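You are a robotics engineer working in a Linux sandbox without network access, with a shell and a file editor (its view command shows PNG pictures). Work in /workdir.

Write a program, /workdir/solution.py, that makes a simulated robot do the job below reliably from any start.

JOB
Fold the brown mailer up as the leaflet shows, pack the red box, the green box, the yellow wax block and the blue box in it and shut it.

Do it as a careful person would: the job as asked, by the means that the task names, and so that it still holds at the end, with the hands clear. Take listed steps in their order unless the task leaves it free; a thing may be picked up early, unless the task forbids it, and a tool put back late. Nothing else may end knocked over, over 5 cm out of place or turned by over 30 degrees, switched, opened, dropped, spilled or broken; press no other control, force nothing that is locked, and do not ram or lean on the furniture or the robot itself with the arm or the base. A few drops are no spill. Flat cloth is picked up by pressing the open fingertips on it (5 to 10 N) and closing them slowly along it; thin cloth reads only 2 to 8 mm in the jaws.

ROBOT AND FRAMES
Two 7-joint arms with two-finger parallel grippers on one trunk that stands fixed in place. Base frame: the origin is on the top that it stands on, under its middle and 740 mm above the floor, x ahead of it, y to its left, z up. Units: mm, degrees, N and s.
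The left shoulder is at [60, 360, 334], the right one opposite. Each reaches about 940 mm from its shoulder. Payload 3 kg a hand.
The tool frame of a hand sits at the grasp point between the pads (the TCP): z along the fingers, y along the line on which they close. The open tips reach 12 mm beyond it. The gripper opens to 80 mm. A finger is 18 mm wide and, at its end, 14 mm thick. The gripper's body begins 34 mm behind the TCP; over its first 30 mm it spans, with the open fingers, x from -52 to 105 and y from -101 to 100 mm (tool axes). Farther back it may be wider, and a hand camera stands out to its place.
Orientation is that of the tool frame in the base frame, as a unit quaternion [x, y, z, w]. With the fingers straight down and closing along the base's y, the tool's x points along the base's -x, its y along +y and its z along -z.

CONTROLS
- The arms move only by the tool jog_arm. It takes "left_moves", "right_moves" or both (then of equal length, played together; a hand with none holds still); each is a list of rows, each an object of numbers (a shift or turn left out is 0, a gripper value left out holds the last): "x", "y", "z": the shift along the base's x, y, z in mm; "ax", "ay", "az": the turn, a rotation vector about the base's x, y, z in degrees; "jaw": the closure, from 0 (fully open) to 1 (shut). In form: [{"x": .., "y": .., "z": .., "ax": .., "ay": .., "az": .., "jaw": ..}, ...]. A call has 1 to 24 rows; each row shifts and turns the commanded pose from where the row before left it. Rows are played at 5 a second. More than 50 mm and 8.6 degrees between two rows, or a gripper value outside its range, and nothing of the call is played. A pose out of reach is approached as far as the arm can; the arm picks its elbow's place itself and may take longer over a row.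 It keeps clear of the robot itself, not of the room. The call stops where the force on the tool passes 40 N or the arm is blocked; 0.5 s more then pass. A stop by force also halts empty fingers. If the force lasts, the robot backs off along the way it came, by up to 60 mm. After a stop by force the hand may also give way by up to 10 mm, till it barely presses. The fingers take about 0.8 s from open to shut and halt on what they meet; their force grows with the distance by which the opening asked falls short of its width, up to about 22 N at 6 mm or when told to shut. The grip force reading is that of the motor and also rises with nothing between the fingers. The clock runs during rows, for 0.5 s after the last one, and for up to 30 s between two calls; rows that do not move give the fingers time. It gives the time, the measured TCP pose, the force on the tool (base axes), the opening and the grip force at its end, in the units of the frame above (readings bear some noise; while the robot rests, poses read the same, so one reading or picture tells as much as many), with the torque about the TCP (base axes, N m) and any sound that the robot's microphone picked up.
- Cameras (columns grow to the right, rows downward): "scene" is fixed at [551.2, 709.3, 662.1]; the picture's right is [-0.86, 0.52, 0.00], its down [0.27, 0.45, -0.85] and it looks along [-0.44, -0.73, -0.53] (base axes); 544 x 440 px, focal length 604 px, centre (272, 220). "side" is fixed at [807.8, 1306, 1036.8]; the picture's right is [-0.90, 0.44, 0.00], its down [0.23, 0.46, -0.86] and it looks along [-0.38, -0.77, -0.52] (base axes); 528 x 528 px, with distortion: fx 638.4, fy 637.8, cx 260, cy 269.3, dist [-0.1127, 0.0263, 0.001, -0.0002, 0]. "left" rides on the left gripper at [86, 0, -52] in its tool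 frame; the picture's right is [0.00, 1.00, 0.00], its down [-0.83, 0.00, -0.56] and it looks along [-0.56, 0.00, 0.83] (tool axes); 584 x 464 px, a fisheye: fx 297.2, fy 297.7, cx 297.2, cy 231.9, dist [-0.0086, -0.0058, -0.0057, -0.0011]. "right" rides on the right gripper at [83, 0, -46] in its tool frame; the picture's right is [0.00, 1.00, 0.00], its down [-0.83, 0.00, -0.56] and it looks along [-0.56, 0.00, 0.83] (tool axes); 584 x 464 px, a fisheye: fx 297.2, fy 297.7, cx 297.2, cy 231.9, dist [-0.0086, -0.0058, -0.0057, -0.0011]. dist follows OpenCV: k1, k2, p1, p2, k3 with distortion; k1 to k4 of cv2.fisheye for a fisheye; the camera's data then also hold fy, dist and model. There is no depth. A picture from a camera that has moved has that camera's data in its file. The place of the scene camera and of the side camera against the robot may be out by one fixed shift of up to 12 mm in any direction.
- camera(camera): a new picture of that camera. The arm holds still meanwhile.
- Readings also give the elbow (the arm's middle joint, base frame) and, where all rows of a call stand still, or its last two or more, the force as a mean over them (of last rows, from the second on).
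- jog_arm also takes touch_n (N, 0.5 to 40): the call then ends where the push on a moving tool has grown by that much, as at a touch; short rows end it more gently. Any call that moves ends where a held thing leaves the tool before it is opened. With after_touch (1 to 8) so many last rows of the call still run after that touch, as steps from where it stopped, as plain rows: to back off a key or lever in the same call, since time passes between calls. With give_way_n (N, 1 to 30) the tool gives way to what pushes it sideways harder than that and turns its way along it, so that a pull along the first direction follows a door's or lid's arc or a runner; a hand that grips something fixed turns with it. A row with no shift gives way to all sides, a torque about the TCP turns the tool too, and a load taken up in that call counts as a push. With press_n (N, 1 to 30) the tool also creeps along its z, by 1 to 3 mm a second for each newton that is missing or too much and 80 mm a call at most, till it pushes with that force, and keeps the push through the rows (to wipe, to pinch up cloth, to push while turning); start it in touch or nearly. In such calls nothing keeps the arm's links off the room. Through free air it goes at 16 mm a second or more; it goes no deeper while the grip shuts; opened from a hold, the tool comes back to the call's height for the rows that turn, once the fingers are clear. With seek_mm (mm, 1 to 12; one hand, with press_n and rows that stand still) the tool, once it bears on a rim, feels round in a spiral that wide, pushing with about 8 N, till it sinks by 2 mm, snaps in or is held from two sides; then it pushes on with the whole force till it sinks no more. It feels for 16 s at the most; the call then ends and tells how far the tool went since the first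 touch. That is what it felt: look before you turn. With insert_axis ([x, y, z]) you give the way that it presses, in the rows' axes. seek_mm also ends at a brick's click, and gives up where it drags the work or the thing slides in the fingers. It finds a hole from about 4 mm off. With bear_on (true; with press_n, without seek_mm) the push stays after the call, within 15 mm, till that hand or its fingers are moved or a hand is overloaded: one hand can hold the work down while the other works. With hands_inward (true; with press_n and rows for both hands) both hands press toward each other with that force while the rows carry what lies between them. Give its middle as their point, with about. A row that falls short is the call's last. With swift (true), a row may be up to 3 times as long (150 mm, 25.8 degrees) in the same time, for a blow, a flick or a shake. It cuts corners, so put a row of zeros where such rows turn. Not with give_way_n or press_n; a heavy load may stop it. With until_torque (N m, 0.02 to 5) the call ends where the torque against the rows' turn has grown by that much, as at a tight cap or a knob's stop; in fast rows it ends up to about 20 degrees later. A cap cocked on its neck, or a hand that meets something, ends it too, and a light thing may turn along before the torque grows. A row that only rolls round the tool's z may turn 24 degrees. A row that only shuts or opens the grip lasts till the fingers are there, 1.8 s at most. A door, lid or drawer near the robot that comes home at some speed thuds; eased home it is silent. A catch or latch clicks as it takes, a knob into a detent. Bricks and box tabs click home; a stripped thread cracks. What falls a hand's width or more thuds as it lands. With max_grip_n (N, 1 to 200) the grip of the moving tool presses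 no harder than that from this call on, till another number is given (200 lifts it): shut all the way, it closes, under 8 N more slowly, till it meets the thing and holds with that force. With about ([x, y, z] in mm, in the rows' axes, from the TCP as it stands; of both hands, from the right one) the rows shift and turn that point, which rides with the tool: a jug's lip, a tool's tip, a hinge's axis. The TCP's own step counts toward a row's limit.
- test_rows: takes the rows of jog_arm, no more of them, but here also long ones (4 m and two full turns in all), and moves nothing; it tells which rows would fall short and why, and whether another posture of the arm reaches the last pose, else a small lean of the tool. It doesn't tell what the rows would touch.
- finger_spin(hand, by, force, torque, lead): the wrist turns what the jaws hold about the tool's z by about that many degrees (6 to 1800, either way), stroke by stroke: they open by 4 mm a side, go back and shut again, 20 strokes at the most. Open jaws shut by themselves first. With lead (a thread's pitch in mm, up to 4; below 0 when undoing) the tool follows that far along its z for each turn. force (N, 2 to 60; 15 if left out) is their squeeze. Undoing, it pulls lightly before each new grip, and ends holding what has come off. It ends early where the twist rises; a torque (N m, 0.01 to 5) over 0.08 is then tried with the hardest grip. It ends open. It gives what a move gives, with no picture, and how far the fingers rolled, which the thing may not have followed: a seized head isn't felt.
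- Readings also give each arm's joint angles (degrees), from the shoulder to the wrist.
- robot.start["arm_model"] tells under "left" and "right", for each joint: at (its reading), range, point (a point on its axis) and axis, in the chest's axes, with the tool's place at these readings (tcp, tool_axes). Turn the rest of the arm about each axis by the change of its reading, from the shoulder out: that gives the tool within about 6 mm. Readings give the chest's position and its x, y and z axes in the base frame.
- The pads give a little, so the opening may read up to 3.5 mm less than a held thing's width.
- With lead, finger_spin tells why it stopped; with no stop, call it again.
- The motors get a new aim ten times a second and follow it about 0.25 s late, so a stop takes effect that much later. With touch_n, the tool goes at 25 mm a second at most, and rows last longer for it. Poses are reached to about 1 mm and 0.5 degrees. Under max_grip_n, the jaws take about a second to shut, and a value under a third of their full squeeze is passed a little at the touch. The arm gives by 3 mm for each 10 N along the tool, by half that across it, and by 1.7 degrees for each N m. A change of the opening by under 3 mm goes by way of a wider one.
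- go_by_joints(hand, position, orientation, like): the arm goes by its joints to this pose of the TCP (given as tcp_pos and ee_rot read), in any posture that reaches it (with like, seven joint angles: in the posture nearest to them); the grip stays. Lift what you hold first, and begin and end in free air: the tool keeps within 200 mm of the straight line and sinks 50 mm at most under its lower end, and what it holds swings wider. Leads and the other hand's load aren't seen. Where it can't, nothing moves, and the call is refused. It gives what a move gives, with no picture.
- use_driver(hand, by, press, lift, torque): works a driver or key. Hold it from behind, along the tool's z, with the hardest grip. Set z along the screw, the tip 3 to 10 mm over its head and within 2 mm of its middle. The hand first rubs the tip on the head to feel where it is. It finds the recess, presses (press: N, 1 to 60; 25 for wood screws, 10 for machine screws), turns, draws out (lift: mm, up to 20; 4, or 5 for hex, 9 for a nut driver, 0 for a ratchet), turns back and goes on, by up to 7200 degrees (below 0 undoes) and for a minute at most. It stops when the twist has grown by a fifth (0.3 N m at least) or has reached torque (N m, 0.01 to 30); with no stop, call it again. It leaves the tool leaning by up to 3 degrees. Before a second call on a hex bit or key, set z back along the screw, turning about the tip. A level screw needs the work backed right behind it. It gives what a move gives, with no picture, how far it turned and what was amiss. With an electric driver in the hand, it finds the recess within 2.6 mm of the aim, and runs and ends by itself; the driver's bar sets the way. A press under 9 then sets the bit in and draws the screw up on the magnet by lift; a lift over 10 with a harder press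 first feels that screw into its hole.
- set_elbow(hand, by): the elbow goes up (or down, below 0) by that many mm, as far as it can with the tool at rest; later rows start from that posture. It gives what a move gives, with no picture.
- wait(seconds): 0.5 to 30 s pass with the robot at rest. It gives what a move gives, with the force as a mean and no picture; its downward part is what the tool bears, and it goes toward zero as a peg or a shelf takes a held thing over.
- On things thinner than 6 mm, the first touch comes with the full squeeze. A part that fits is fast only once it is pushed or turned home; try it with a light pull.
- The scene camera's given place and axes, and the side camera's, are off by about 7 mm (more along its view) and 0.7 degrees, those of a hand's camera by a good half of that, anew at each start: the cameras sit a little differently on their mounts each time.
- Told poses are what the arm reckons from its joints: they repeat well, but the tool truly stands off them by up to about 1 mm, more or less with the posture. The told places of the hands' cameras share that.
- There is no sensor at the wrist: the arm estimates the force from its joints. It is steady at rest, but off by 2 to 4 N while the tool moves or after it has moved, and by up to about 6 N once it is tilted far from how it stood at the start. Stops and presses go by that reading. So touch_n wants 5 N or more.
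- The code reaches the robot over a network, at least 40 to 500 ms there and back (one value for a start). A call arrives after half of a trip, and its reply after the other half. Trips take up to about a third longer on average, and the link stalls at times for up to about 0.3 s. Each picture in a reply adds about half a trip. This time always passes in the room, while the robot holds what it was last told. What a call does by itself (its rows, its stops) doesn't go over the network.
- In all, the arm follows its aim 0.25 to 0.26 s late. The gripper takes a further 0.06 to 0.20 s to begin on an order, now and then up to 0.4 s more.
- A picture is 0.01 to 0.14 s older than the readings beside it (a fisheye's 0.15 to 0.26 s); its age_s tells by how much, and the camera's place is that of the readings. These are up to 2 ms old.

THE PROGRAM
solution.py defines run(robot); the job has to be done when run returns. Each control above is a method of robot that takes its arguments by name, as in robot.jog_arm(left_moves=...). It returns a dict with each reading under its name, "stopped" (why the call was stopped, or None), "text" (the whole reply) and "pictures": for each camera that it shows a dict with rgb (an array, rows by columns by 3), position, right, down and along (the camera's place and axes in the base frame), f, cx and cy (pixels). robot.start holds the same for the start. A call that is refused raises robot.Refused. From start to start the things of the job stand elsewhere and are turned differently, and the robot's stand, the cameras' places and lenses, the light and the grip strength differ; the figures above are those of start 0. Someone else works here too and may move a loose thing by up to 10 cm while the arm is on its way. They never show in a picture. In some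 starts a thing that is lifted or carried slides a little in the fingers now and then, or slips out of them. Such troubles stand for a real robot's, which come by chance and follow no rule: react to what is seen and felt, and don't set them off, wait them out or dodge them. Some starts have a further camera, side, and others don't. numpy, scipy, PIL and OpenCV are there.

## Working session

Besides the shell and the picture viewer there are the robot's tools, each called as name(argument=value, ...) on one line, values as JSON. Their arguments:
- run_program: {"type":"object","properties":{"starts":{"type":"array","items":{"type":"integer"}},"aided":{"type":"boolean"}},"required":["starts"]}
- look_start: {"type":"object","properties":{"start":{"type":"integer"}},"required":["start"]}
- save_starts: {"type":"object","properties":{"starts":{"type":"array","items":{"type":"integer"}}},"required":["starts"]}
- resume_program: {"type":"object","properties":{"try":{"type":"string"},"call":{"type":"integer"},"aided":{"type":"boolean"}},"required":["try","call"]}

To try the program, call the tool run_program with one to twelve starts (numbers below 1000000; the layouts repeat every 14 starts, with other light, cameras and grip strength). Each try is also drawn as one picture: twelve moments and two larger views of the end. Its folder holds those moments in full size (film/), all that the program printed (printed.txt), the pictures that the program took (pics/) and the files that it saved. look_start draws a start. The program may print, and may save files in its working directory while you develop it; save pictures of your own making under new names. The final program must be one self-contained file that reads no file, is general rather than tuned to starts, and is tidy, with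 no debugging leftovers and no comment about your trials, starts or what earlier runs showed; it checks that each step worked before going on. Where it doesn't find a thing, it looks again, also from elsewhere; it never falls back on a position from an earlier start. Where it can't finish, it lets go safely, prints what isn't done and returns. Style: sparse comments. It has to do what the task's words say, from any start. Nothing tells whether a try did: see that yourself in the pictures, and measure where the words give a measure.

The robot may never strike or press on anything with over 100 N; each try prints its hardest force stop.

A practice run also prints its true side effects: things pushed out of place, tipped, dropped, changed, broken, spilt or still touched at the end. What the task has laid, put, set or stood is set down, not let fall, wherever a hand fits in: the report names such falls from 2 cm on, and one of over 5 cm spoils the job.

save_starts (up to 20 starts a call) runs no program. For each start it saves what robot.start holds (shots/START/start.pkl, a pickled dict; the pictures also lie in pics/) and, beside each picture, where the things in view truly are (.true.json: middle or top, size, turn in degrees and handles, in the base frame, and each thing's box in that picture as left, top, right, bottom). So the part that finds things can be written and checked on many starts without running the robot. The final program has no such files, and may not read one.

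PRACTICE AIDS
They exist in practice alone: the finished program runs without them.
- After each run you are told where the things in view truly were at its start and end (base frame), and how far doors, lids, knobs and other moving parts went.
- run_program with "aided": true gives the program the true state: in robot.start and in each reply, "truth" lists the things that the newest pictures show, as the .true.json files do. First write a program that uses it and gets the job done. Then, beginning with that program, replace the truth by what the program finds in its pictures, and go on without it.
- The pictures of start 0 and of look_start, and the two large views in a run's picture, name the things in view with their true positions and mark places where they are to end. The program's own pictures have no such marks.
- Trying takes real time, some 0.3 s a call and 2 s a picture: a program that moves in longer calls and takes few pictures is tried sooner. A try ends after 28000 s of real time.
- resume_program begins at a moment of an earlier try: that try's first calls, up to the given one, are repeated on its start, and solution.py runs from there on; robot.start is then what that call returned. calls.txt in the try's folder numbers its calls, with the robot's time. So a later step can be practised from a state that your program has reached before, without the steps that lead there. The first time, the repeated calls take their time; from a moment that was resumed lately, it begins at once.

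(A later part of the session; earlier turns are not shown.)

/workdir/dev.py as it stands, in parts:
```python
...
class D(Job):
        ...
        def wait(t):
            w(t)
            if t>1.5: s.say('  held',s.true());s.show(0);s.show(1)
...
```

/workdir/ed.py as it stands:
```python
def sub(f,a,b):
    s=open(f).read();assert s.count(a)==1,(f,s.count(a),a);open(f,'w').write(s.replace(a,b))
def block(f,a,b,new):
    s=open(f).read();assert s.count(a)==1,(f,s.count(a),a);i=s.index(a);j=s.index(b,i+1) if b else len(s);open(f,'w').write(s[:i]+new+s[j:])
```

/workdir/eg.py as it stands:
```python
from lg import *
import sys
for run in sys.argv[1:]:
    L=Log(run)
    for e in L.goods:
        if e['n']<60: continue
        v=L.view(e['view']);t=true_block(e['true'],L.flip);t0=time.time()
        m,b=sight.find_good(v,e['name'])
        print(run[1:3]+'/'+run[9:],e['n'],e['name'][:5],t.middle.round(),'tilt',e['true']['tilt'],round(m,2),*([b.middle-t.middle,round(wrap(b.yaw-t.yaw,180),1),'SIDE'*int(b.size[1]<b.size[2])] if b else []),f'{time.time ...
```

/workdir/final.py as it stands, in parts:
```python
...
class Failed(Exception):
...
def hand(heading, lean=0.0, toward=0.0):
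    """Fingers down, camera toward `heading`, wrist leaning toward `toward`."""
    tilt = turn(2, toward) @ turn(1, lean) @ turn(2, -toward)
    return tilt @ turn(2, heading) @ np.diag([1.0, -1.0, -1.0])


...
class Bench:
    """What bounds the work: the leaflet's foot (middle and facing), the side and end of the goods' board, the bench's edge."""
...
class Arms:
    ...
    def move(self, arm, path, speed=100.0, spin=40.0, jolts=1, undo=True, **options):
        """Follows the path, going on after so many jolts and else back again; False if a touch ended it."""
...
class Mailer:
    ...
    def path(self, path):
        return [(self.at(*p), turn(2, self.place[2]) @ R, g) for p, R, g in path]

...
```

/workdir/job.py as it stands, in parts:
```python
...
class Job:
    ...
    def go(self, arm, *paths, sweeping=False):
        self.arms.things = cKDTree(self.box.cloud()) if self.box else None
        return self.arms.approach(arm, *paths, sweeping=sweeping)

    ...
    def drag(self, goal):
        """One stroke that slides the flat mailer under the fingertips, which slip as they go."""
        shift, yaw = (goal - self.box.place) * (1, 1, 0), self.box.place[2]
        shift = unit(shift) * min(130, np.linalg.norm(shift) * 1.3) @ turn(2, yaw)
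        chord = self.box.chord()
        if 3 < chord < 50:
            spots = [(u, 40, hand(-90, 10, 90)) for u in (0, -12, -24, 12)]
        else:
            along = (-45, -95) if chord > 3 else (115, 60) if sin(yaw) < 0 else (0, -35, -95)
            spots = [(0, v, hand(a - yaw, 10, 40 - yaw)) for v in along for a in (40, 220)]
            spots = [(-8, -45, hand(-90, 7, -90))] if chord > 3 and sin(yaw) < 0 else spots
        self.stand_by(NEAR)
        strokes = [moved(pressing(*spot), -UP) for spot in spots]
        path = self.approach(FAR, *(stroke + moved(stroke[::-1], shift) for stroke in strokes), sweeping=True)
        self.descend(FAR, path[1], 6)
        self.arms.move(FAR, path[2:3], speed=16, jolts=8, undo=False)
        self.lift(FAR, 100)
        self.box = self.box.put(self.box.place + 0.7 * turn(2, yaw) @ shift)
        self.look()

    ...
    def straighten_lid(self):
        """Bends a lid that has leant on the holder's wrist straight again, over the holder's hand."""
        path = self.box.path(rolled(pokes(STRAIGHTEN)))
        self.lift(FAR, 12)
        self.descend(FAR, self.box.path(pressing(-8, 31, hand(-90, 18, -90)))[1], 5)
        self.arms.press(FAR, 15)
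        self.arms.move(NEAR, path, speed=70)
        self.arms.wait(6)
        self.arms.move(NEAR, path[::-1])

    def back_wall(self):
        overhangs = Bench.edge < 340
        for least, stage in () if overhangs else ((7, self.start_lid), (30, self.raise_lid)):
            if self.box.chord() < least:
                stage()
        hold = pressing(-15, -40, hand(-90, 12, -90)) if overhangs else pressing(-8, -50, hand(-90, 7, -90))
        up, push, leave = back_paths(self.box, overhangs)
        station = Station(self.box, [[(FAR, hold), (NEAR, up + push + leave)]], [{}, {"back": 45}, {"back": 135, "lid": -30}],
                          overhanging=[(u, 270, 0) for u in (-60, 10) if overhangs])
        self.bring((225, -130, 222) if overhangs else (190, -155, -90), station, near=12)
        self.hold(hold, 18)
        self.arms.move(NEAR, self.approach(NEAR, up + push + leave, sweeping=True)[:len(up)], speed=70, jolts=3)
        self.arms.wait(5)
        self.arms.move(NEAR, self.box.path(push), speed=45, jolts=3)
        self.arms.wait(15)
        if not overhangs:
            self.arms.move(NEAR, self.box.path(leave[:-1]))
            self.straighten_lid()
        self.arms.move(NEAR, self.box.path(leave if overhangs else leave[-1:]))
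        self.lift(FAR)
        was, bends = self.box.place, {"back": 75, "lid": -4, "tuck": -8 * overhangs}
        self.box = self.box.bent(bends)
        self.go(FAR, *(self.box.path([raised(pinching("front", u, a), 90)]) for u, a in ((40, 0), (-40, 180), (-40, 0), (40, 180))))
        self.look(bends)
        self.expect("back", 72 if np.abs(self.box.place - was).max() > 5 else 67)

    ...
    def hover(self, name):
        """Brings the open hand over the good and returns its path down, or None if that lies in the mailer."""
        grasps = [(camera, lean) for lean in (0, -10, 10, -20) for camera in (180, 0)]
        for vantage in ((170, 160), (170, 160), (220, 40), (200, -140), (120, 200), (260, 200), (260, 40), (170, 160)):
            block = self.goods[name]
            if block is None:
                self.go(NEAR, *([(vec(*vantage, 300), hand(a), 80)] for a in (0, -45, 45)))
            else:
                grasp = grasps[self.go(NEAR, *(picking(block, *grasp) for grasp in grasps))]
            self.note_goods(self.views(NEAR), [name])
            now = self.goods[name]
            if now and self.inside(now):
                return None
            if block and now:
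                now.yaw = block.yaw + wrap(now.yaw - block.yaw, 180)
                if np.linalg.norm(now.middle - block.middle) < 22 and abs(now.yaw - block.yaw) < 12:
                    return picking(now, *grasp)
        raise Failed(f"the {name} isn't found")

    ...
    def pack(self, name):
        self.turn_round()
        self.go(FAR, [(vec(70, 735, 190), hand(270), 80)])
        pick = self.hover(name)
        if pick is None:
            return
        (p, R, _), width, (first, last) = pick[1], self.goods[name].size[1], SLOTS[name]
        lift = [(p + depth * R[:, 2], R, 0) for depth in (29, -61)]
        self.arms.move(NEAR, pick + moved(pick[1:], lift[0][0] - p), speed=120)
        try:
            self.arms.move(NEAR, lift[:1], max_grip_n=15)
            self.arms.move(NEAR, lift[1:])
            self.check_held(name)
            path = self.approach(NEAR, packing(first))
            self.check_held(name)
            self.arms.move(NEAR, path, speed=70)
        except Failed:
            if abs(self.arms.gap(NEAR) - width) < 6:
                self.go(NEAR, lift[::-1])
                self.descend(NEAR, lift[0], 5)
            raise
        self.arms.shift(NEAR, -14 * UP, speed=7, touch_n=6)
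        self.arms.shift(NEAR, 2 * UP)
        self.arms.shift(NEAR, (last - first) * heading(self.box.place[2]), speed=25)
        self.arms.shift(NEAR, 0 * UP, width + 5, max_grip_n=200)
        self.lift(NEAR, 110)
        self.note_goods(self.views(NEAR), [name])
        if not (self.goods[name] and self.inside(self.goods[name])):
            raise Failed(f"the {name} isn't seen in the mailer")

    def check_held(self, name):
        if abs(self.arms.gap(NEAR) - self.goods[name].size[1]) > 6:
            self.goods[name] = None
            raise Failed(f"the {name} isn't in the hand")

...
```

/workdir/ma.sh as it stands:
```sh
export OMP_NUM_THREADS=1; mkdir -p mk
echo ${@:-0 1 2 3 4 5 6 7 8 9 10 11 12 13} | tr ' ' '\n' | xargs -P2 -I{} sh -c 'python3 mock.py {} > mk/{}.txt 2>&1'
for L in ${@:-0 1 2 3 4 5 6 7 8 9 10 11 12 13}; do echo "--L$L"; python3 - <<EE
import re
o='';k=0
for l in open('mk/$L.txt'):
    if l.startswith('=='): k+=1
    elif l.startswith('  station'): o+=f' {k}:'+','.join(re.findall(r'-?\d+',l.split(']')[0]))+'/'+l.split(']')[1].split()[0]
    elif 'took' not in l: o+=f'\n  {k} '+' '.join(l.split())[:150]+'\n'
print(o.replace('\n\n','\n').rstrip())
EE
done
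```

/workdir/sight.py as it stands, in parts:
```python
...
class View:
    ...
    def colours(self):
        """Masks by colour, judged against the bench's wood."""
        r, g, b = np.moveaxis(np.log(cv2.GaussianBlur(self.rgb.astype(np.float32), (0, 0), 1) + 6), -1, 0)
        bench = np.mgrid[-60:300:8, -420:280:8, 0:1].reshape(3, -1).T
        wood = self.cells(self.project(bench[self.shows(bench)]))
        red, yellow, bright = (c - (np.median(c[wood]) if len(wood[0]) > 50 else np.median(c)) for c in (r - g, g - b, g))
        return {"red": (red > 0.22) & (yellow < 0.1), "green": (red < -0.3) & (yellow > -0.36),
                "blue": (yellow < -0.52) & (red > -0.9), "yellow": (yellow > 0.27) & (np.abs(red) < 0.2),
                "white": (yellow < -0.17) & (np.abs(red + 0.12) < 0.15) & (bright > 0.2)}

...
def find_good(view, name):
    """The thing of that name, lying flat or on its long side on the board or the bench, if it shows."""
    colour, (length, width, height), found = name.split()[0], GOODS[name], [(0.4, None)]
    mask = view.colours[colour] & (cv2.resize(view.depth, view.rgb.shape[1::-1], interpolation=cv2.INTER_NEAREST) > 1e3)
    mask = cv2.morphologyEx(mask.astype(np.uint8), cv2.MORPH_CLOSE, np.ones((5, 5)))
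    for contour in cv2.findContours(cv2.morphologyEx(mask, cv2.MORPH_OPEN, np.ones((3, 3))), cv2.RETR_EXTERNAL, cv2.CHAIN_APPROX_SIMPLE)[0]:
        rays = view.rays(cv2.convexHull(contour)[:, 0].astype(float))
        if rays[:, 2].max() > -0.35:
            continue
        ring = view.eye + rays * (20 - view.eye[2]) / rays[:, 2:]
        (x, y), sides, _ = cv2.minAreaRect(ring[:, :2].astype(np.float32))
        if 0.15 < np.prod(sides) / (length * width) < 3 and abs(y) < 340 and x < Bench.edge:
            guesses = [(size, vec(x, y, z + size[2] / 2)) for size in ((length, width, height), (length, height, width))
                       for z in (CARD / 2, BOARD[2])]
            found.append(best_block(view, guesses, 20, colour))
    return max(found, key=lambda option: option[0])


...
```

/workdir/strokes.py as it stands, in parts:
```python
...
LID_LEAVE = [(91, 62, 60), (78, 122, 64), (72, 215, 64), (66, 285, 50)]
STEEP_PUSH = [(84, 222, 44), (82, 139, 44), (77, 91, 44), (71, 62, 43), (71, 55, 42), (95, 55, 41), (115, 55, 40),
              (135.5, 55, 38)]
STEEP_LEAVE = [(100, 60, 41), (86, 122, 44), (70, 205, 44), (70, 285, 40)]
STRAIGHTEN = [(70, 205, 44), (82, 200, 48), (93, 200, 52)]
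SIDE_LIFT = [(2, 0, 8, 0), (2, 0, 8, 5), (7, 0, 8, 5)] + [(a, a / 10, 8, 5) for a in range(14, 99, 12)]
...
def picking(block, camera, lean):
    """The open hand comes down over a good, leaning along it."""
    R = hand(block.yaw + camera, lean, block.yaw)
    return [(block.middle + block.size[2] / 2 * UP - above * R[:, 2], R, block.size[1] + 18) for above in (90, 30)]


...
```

```bash
cd /workdir && cat > t.py <<'E'
from ed import *
block('strokes.py','STEEP_PUSH = [','STEEP_LEAVE','''STEEP_PUSH = [(84, 222, 44), (82, 139, 36), (77, 91, 28), (72, 66, 26), (72, 55, 26), (95, 55, 34), (115, 55, 40),
              (135.5, 55, 38)]
''')
sub('strokes.py','(70, 205, 44), (82, 200, 48), (93, 200, 52)]','(70, 205, 44), (81, 200, 48)]')
sub('job.py','''        self.arms.move(NEAR, path, speed=70)
        self.arms.wait(6)
        self.arms.move(NEAR, path[::-1])''','''        self.arms.move(NEAR, path, speed=70)
        self.arms.wait(2)
        self.arms.move(NEAR, path[::-1])''')
sub('job.py','self.arms.move(NEAR, self.box.path(push), speed=45, jolts=3)','self.arms.move(NEAR, self.box.path(push), speed=45)')
sub('job.py','''            spots = [(-8, -45, hand(-90, 7, -90))] if chord > 3 and sin(yaw) < 0 else spots
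''','')
sub('job.py','''        else:
            along = (-45, -95)''','''        elif chord > 3 and sin(yaw) < 0:
            spots = [(-8, v, hand(-90, 7, -90)) for v in (-45, -10, 25)]
        else:
            along = (-45, -95)''')
sub('job.py','''            block = self.goods[name]
            if block is None:''','''            block = self.goods.pop(name, None)
            if block is None:''')
sub('job.py','''                grasp = grasps[self.go(NEAR, *(picking(block, *grasp) for grasp in grasps))]
''','''                grasps.append(grasps.pop(self.go(NEAR, *(picking(block, *grasp) for grasp in grasps))))
''')
sub('job.py','return picking(now, *grasp)','return picking(now, *grasps[-1])')
sub('job.py','''            self.goods[name] = None
            raise Failed(f"the {name} isn't in the hand")''','''            raise Failed(f"the {name} isn't in the hand")''')
sub('job.py','for depth in (29, -61)','for depth in (32, -61)')
sub('sight.py','abs(y) < 340 and x < Bench.edge','abs(y) < 340 and -80 < x < min(Bench.edge, 400)')
sub('sight.py','(red < -0.3) & (yellow > -0.36)','(red < -0.27) & (yellow > -0.36)')
sub('sight.py','(yellow < -0.52)','(yellow < -0.47)')
E
python3 t.py; export OMP_NUM_THREADS=1; (python3 eg.py 076_start29 076_start40 076_start28 075_start22| awk '{print $1,$2,$3,$0}' | sed 's/^\([^ ]* [^ ]* [^ ]*\) .*tilt/\1/' | tr -s ' ' | paste - - ) & ./ma.sh 4 | head -3; wait
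```

```text
76/29 528 red 0 0.86 [ 1.1 1.3 -0.1] -0.3 1s	76/29 545 red 0 0.87 [ 1.4 0. -1.5] 0.1 1s
76/29 551 green 0 0.86 [ 1.3 1.1 -0.1] -0.6 0s	76/29 568 green 0 0.93 [ 1.4 -0. -1.5] 0.2 0s
76/29 574 yello 0 0.76 [ 0.3 0.5 -0.1] 0.3 0s	76/29 607 yello 0 0.76 [ 0.7 0.6 -0.1] 0.6 0s
76/29 624 yello 0 0.74 [ 1.6 -0.8 -1.5] -0.3 0s	76/29 629 blue 0 0.86 [ 1. 0.5 -0.1] 0.2 0s
76/29 660 blue 0 0.64 [-0.3 0.4 -0. ] 0.3 1s	76/40 619 red 0 0.88 [-0.4 0.2 -0.1] -0.0 1s
76/40 635 red 0 0.79 [-0.2 -0.1 -1.5] -0.5 1s	76/40 641 green 0 0.87 [-0.3 0.2 -0.1] 0.3 0s
76/40 658 green 0 0.91 [ 0.3 0.1 -1.5] -0.4 0s	76/40 664 yello 0 0.82 [-0.5 -0.4 -0.1] 1.0 0s
76/40 681 yello 0 0.68 [-0.8 -0.4 -1.5] 0.3 0s	76/40 687 blue 0 0.95 [-1.1 -0.2 -0.1] 0.5 0s
76/40 703 blue 0 0.81 [-0.1 -0.8 -1.5] -0.0 0s	76/28 460 red 0 0.9 [2.2 0.5 0. ] 0.1 1s
76/28 476 red 0 0.87 [ 6.7 -0.9 -1.5] -0.2 1s	76/28 482 green 0 0.88 [ 1.8 1.1 -0.1] 0.2 0s
76/28 499 green 0 0.95 [ 2.1 -0.8 -1.5] -0.0 0s	76/28 505 yello 0 0.65 [ 1.9 0.1 -0.1] 0.2 0s
76/28 522 yello 0 0.8 [ 1.6 -1.4 -1.5] 0.6 0s	76/28 528 blue 0 0.87 [ 2. 0.3 -0.1] 0.1 0s
76/28 545 blue 0 0.87 [ 2. -1.3 -1.5] 0.2 0s	75/22 388 red 0 0.88 [ 0.5 -0.4 -0.2] 0.5 1s
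75/22 405 red 0 0.88 [ 0.1 -1.8 -1.5] 0.4 1s	75/22 411 green 0 0.87 [ 0.6 -1.1 -0.1] 0.4 1s
75/22 428 green 0 0.84 [ 0.1 -2. -1.5] -0.3 0s	75/22 434 yello 0 0.75 [ 1.6 -1.2 -0.1] -0.2 0s
75/22 451 yello 0 0.75 [ 0.7 -1.4 -1.5] -0.0 1s	75/22 456 blue 0 0.9 [ 0.9 -0.9 -0.1] 0.3 0s
75/22 472 blue 0 0.81 [ 0.1 -2.1 -1.5] 0.8 0s	
--L4
 2:66,-110,-96/7.5 2:114,-143,-96/12.0 2:179,-155,-96/12.0 3:210,-120,78/7.7
  3 way [([210.0, -120.0, 78.0], 5)]
```

run_program(starts=[32,43,33,35], aided=true)

```text
start 32: the program ran to its end; ended at 721 s after 328 calls; force stops 8, the hardest at 40 N; side effects: none; picture: runs/078_start32/film.png
truly, at the start (base frame, mm): brown mailer middle [50.0, 169.0, 2.0], turned -84.0 degrees; red box middle [141.0, -206.0, 22.0], turned -87.0 degrees; brown mailer inside top [54.0, 170.0, 3.0], turned -84.0 degrees; green box middle [209.0, -203.0, 22.0], turned -87.0 degrees; yellow wax block middle [10.0, -212.0, 21.0], turned -87.0 degrees; blue box middle [74.0, -209.0, 21.0], turned -87.0 degrees; mailer leaflet middle [522.0, 81.0, 133.0], turned -79.0 degrees; teal t-shirt middle [426.0, -388.0, 35.0], its own corners (two of the hem, then the upper outer ends) [[431.0, -307.0, 2.0], [449.0, -383.0, 1.0], [328.0, -404.0, 1.0], [499.0, -327.0, 3.0]], the middle of its top edge [374.0, -480.0, 2.0], 17% lying open; yellow cloth middle [338.0, -612.0, 13.0], its own corners [[389.0, -664.0, 5.0], [432.0, -559.0, 1.0], [262.0, -519.0, 1.0], [246.0, -716.0, 1.0]], 40% lying open; red towel middle [125.0, -609.0, 19.0], its own corners [[29.0, -660.0, 18.0], [54.0, -528.0, 3.0], [64.0, -531.0, 18.0], [149.0, -681.0, 41.0]], 29% lying open; brown mailer right lid wing middle [252.0, 75.0, 2.0], turned to 0.0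 degrees (shut 90.0, open 0.0); brown mailer tuck flap middle [329.0, 199.0, 2.0], turned to -0.0 degrees (shut 90.0, open 0.0)
truly, at the end (base frame, mm): brown mailer middle [157.0, 161.0, 2.0], turned -88.0 degrees; red box middle [141.0, -206.0, 22.0], turned -87.0 degrees; brown mailer inside top [161.0, 161.0, 3.0], turned -88.0 degrees; green box middle [209.0, -203.0, 22.0], turned -87.0 degrees; yellow wax block middle [10.0, -212.0, 21.0], turned -87.0 degrees; blue box middle [74.0, -209.0, 21.0], turned -87.0 degrees; brown mailer tuck flap middle [217.0, 162.0, 191.0], turned to -0.6 degrees (shut 90.0, open 0.0); brown mailer lid middle [246.0, 163.0, 106.0], turned to 63.3 degrees (shut 90.0, open 0.0); brown mailer front wall middle [62.0, 158.0, 2.0], turned to 0.8 degrees (shut 90.0, open 0.0); brown mailer back wall middle [244.0, 163.0, 24.0], turned to 45.4 degrees (shut 90.0, open 0.0); brown mailer right lid wing middle [248.0, 48.0, 107.0], turned to 0.1 degrees (shut 90.0, open 0.0); brown mailer left lid wing middle [242.0, 279.0, 107.0], turned to 0.1 degrees (shut 90.0, open 0.0); brown mailer right outer wall middle [161.0, 26.0, 2.0], turned to 0.2 degrees (shut 90.0, open 0.0); brown mailer right front ear middle [67.0, 30.0, 2.0], turned to 0.2 degrees (shut 90.0, open 0.0); brown mailer left outer wall middle [154.0, 296.0, 2.0], turned to 0.1 degrees (shut 90.0, open 0.0); brown mailer right back ear middle [246.0, 35.0, 23.0], turned to 0.0 degrees (shut 90.0, open 0.0)
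truly, parts that move: brown mailer right lid wing turns from 90 (shut) to 0 (open) degrees: 0 at the start, 0 to 0.1 on the way, 0.1 at the end; brown mailer tuck flap turns from 90 (shut) to 0 (open) degrees: -0 at the start, -1.3 to 4.9 on the way, -0.6 at the end; brown mailer lid turns from 90 (shut) to 0 (open) degrees: 0 at the start, 0 to 107 on the way, 63.3 at the end; brown mailer left lid wing turns from 90 (shut) to 0 (open) degrees: 0 at the start, 0 to 0.2 on the way, 0.1 at the end; brown mailer back wall turns from 90 (shut) to 0 (open) degrees: -0 at the start, -0 to 88.3 on the way, 45.4 at the end; brown mailer right back ear turns from 90 (shut) to 0 (open) degrees: 0 at the start, 0 to 0.1 on the way, 0 at the end; brown mailer left back ear turns from 90 (shut) to 0 (open) degrees: 0 at the start, 0 to 0.1 on the way, 0 at the end; brown mailer right outer wall turns from 90 (shut) to 0 (open) degrees: 0 at the start, 0 to 0.6 on the way, 0.2 at the end
While raising the back wall, the left arm stopped in row 6 (right hand): the force on the tool passed its limit at 40 N (the readings are from after the stop); the commanded pose is now the measured one; trying again.
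While raising the back wall, the left arm stopped in row 7 (right hand): the force on the tool passed its limit at 40 N (the readings are from after the stop); the commanded pose is now the measured one; trying again.
While raising the back wall, the left arm stopped in row 5 (right hand): the force on the tool passed its limit at 40 N (the readings are from after the stop); the commanded pose is now the measured one; trying again.
Stopped: the left arm stopped in row 6 (right hand): the force on the tool passed its limit at 40 N (the readings are from after the stop); the commanded pose is now the measured one. Not done: raising the back wall, raising the front wall, folding a pair of ears in, raising a side wall, rolling a side wall in, turning the mailer for packing, packing the red box, packing the green box, packing the yellow wax block, packing the blue box, bending the wings, bending the tuck flap, folding the wings in, bending the lid, shutting the lid.

start 43: the program ran to its end; ended at 2041 s after 914 calls; force stops 8, the hardest at 51 N; side effects: mailer front is still touched; order brake was dropped, not set down; red box was let fall 8 cm into its place; picture: runs/078_start43/film.png
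truly, at the start (base frame, mm): brown mailer middle [134.0, 179.0, 2.0], turned -81.0 degrees; red box middle [200.0, -151.0, 22.0], turned -92.0 degrees; brown mailer inside top [138.0, 179.0, 3.0], turned -81.0 degrees; green box middle [268.0, -153.0, 22.0], turned -92.0 degrees; yellow wax block middle [69.0, -147.0, 21.0], turned -92.0 degrees; blue box middle [134.0, -149.0, 21.0], turned -92.0 degrees; mailer leaflet middle [548.0, 160.0, 133.0], turned -91.0 degrees; teal t-shirt middle [476.0, -338.0, 35.0], its own corners (two of the hem, then the upper outer ends) [[481.0, -257.0, 2.0], [499.0, -333.0, 1.0], [378.0, -354.0, 1.0], [549.0, -277.0, 3.0]], the middle of its top edge [424.0, -430.0, 2.0], 17% lying open; brown mailer tuck flap middle [411.0, 222.0, 2.0], turned to -0.0 degrees (shut 90.0, open 0.0); brown mailer lid middle [322.0, 208.0, 2.0], turned to 0.0 degrees (shut 90.0, open 0.0); yellow cloth middle [388.0, -562.0, 13.0], its own corners [[439.0, -614.0, 5.0], [482.0, -509.0, 1.0], [312.0, -469.0, 1.0], [296.0, -666.0, 1.0]], 40% lying open; brown mailer right lid wing middle [341.0, 94.0, 2.0], turned to 0.0 degrees (shut 90.0, open 0.0); brown mailer left lid wing middle [305.0, 322.0, 2.0], turned to 0.0 degrees (shut 90.0, open 0.0)
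truly, at the end (base frame, mm): brown mailer middle [123.0, 44.0, 2.0], turned -99.0 degrees; red box middle [105.0, -18.0, 13.0], turned -13.0 degrees; green box middle [118.0, 18.0, 13.0], turned -12.0 degrees; yellow wax block middle [128.0, 56.0, 12.0], turned -8.0 degrees; blue box middle [126.0, 96.0, 12.0], turned -4.0 degrees; teal t-shirt middle [476.0, -338.0, 35.0], its own corners (two of the hem, then the upper outer ends) [[481.0, -257.0, 2.0], [499.0, -333.0, 1.0], [378.0, -354.0, 1.0], [549.0, -277.0, 3.0]], the middle of its top edge [424.0, -430.0, 2.0], 17% lying open; yellow cloth middle [388.0, -562.0, 13.0], its own corners [[439.0, -614.0, 5.0], [482.0, -509.0, 1.0], [312.0, -469.0, 1.0], [296.0, -666.0, 1.0]], 40% lying open; order board middle [164.0, -150.0, 6.0], turned -92.0 degrees; brown mailer right lid wing middle [119.0, -52.0, 107.0], turned to 83.0 degrees (shut 90.0, open 0.0)
truly, parts that move: brown mailer tuck flap turns from 90 (shut) to 0 (open) degrees: -0 at the start, -1.4 to 113.5 on the way, 66.6 at the end; brown mailer lid turns from 90 (shut) to 0 (open) degrees: 0 at the start, -52.5 to 52.1 on the way, 29.6 at the end; brown mailer right lid wing turns from 90 (shut) to 0 (open) degrees: 0 at the start, -1 to 139.8 on the way, 83 at the end; brown mailer left lid wing turns from 90 (shut) to 0 (open) degrees: 0 at the start, -0.9 to 137.9 on the way, 84.1 at the end; brown mailer right inner wall turns from 90 (shut) to 0 (open) degrees: 0 at the start, 0 to 117.3 on the way, 85.8 at the end; brown mailer right wall top turns from 90 (shut) to 0 (open) degrees: 0 at the start, 0 to 98 on the way, 93.6 at the end; brown mailer right back ear turns from 90 (shut) to 0 (open) degrees: 0 at the start, -0.2 to 141.3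 on the way, 89.6 at the end; brown mailer back wall turns from 90 (shut) to 0 (open) degrees: -0 at the start, -0 to 133.9 on the way, 91.2 at the end
While folding a pair of ears in, the mailer isn't seen where it should be; trying again.
While packing the red box, the left arm finds no free way; trying again.
While bending the lid, the left arm stopped in row 5 (left hand): the force on the tool passed its limit at 48 N (the readings are from after the stop); the commanded pose is now the measured one; trying again.
While bending the lid, the left arm stopped in row 6 (left hand): the force on the tool passed its limit at 46 N (the readings are from after the stop); the commanded pose is now the measured one; trying again.
While shutting the lid, the right arm finds no free way; trying again.
While shutting the lid, the right arm finds no free way; trying again.
While shutting the lid, the right arm finds no free way; trying again.
Stopped: the right arm finds no free way. Not done: shutting the lid.

start 33: the program ran to its end; ended at 1298 s after 586 calls; force stops 0; side effects: none; picture: runs/078_start33/film.png
truly, at the start (base frame, mm): brown mailer middle [155.0, -180.0, 2.0], turned 72.0 degrees; red box middle [79.0, 164.0, 22.0], turned 97.0 degrees; brown mailer inside top [151.0, -179.0, 3.0], turned 72.0 degrees; green box middle [11.0, 155.0, 22.0], turned 97.0 degrees; yellow wax block middle [210.0, 181.0, 21.0], turned 97.0 degrees; blue box middle [145.0, 172.0, 21.0], turned 97.0 degrees; brown mailer right front ear middle [285.0, -88.0, 2.0], turned to -0.0 degrees (shut 90.0, open 0.0); brown mailer front wall middle [245.0, -211.0, 2.0], turned to 0.0 degrees (shut 90.0, open 0.0)
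truly, at the end (base frame, mm): brown mailer middle [235.0, -45.0, 2.0], turned -85.0 degrees; brown mailer left wall top middle [227.0, 55.0, 65.0], turned to 80.1 degrees (shut 90.0, open 0.0); brown mailer back wall middle [298.0, -39.0, 33.0], turned to 91.2 degrees (shut 90.0, open 0.0); brown mailer lid middle [236.0, -45.0, 62.0], turned to 90.9 degrees (shut 90.0, open 0.0); brown mailer left inner wall middle [227.0, 51.0, 35.0], turned to 99.1 degrees (shut 90.0, open 0.0); brown mailer left outer wall middle [227.0, 58.0, 33.0], turned to 89.6 degrees (shut 90.0, open 0.0); brown mailer right wall top middle [244.0, -144.0, 64.0], turned to 93.2 degrees (shut 90.0, open 0.0); brown mailer front wall middle [169.0, -50.0, 33.0], turned to 85.9 degrees (shut 90.0, open 0.0); brown mailer tuck flap middle [174.0, -50.0, 32.0], turned to 88.6 degrees (shut 90.0, open 0.0); brown mailer right lid wing middle [243.0, -137.0, 39.0], turned to 89.0 degrees (shut 90.0, open 0.0); brown mailer right inner wall middle [243.0, -141.0, 33.0], turned to 86.1 degrees (shut 90.0, open 0.0); brown mailer right outer wall middle [244.0, -148.0, 33.0], turned to 89.6 degrees (shut 90.0, open 0.0); order board middle [116.0, 169.0, 6.0], turned 97.0 degrees
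truly, parts that move: brown mailer right front ear turns from 90 (shut) to 0 (open) degrees: -0 at the start, -22.7 to 141.7 on the way, 89.5 at the end; brown mailer front wall turns from 90 (shut) to 0 (open) degrees: 0 at the start, 0 to 144.5 on the way, 85.9 at the end; brown mailer left front ear turns from 90 (shut) to 0 (open) degrees: -0 at the start, -21.4 to 141.3 on the way, 89.5 at the end; brown mailer right outer wall turns from 90 (shut) to 0 (open) degrees: 0 at the start, -0.1 to 90.4 on the way, 89.6 at the end; brown mailer right wall top turns from 90 (shut) to 0 (open) degrees: 0 at the start, 0 to 98.4 on the way, 93.2 at the end; brown mailer right inner wall turns from 90 (shut) to 0 (open) degrees: 0 at the start, 0 to 118.8 on the way, 86.1 at the end; brown mailer left outer wall turns from 90 (shut) to 0 (open) degrees: 0 at the start, 0 to 90.6 on the way, 89.6 at the end; brown mailer back wall turns from 90 (shut) to 0 (open) degrees: -0 at the start, -0.6 to 136.5 on the way, 91.2 at the end
The mailer is folded, packed and shut.

start 35: the program ran to its end; ended at 1158 s after 602 calls; force stops 2, the hardest at 40 N; side effects: none; picture: runs/078_start35/film.png
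truly, at the start (base frame, mm): brown mailer middle [155.0, -145.0, 2.0], turned 81.0 degrees; red box middle [67.0, 198.0, 22.0], turned 91.0 degrees; brown mailer inside top [151.0, -144.0, 3.0], turned 81.0 degrees; green box middle [0.0, 197.0, 22.0], turned 91.0 degrees; yellow wax block middle [199.0, 202.0, 21.0], turned 91.0 degrees; blue box middle [134.0, 200.0, 21.0], turned 91.0 degrees; brown mailer right front ear middle [268.0, -32.0, 2.0], turned to -0.0 degrees (shut 90.0, open 0.0); brown mailer front wall middle [250.0, -159.0, 2.0], turned to 0.0 degrees (shut 90.0, open 0.0); brown mailer right inner wall middle [186.0, 57.0, 2.0], turned to 0.0 degrees (shut 90.0, open 0.0); brown mailer right wall top middle [181.0, 23.0, 2.0], turned to 0.0 degrees (shut 90.0, open 0.0); brown mailer right outer wall middle [176.0, -11.0, 2.0], turned to 0.0 degrees (shut 90.0, open 0.0)
truly, at the end (base frame, mm): brown mailer middle [233.0, -47.0, 2.0], turned -84.0 degrees; brown mailer left wall top middle [223.0, 53.0, 65.0], turned to 89.9 degrees (shut 90.0, open 0.0); brown mailer left lid wing middle [223.0, 45.0, 39.0], turned to 89.0 degrees (shut 90.0, open 0.0); brown mailer lid middle [233.0, -47.0, 62.0], turned to 90.9 degrees (shut 90.0, open 0.0); brown mailer back wall middle [296.0, -40.0, 33.0], turned to 91.2 degrees (shut 90.0, open 0.0); brown mailer left inner wall middle [223.0, 49.0, 34.0], turned to 89.5 degrees (shut 90.0, open 0.0); brown mailer left outer wall middle [222.0, 57.0, 33.0], turned to 89.6 degrees (shut 90.0, open 0.0); brown mailer right wall top middle [243.0, -146.0, 64.0], turned to 93.5 degrees (shut 90.0, open 0.0); brown mailer front wall middle [167.0, -53.0, 33.0], turned to 85.7 degrees (shut 90.0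, open 0.0); brown mailer tuck flap middle [171.0, -53.0, 32.0], turned to 88.6 degrees (shut 90.0, open 0.0); brown mailer right lid wing middle [242.0, -138.0, 39.0], turned to 89.0 degrees (shut 90.0, open 0.0); brown mailer right inner wall middle [242.0, -142.0, 33.0], turned to 85.9 degrees (shut 90.0, open 0.0); brown mailer right front ear middle [205.0, -150.0, 34.0], turned to 89.5 degrees (shut 90.0, open 0.0); brown mailer right outer wall middle [243.0, -150.0, 33.0], turned to 89.6 degrees (shut 90.0, open 0.0); order board middle [104.0, 199.0, 6.0], turned 91.0 degrees
truly, parts that move: brown mailer right front ear turns from 90 (shut) to 0 (open) degrees: -0 at the start, -20.6 to 141.2 on the way, 89.5 at the end; brown mailer front wall turns from 90 (shut) to 0 (open) degrees: 0 at the start, -0.1 to 143.7 on the way, 85.7 at the end; brown mailer right inner wall turns from 90 (shut) to 0 (open) degrees: 0 at the start, 0 to 118 on the way, 85.9 at the end; brown mailer right wall top turns from 90 (shut) to 0 (open) degrees: 0 at the start, -0.1 to 98.1 on the way, 93.5 at the end; brown mailer right outer wall turns from 90 (shut) to 0 (open) degrees: 0 at the start, -0.1 to 90.4 on the way, 89.6 at the end; brown mailer left front ear turns from 90 (shut) to 0 (open) degrees: -0 at the start, -19.6 to 143.5 on the way, 89.5 at the end; brown mailer left outer wall turns from 90 (shut) to 0 (open) degrees: 0 at the start, 0 to 90.7 on the way, 89.6 at the end; brown mailer left wall top turns from 90 (shut) to 0 (open) degrees: 0 at the start, 0 to 98.3 on the way, 89.9 at the end
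The mailer is folded, packed and shut.
```

```bash
cd /workdir && ls && wc -l core.py model.py sight.py strokes.py job.py dev.py && ls -d runs/07[5-9]* 2>/dev/null; cat n.sh
```

```text
__pycache__
a.txt
b.txt
build.py
calls.py
cam.py
col.py
core.py
core_old2.py
dev.py
dev_old2.py
ed.py
eg.py
es.py
ev
ev.py
evs.sh
final.py
hr.py
job.py
job_old1.py
job_old2.py
kin.py
lg.py
lib.py
log.pkl
m.sh
ma.sh
mk
mock.py
model.py
mont.py
n.sh
nd.py
opt.py
pics
runs
s_all.py
s_dev.py
s_end.py
s_fold.py
sh.py
shots
sight.py
sight_old1.py
solution.py
sp.py
st.py
start0
strokes.py
t.py
v
vis.py
   461 core.py
   116 model.py
   386 sight.py
   321 strokes.py
   620 job.py
   124 dev.py
  2028 total
runs/075_start15
runs/075_start18
runs/075_start22
runs/075_start26
runs/076_start28
runs/076_start29
runs/076_start32
runs/076_start40
runs/078_start32
runs/078_start33
runs/078_start35
runs/078_start43
grep -v "^    good" /workdir/runs/$1/notes.txt | sed "s/'hardest press[^']*'//; s/'head pan[^']*'//" | grep -v '\[\]$' | tr -s ' ' | sed 's/np.float64//g; s/out of reach, approached as far as the arm can//' | cut -c1-170
```

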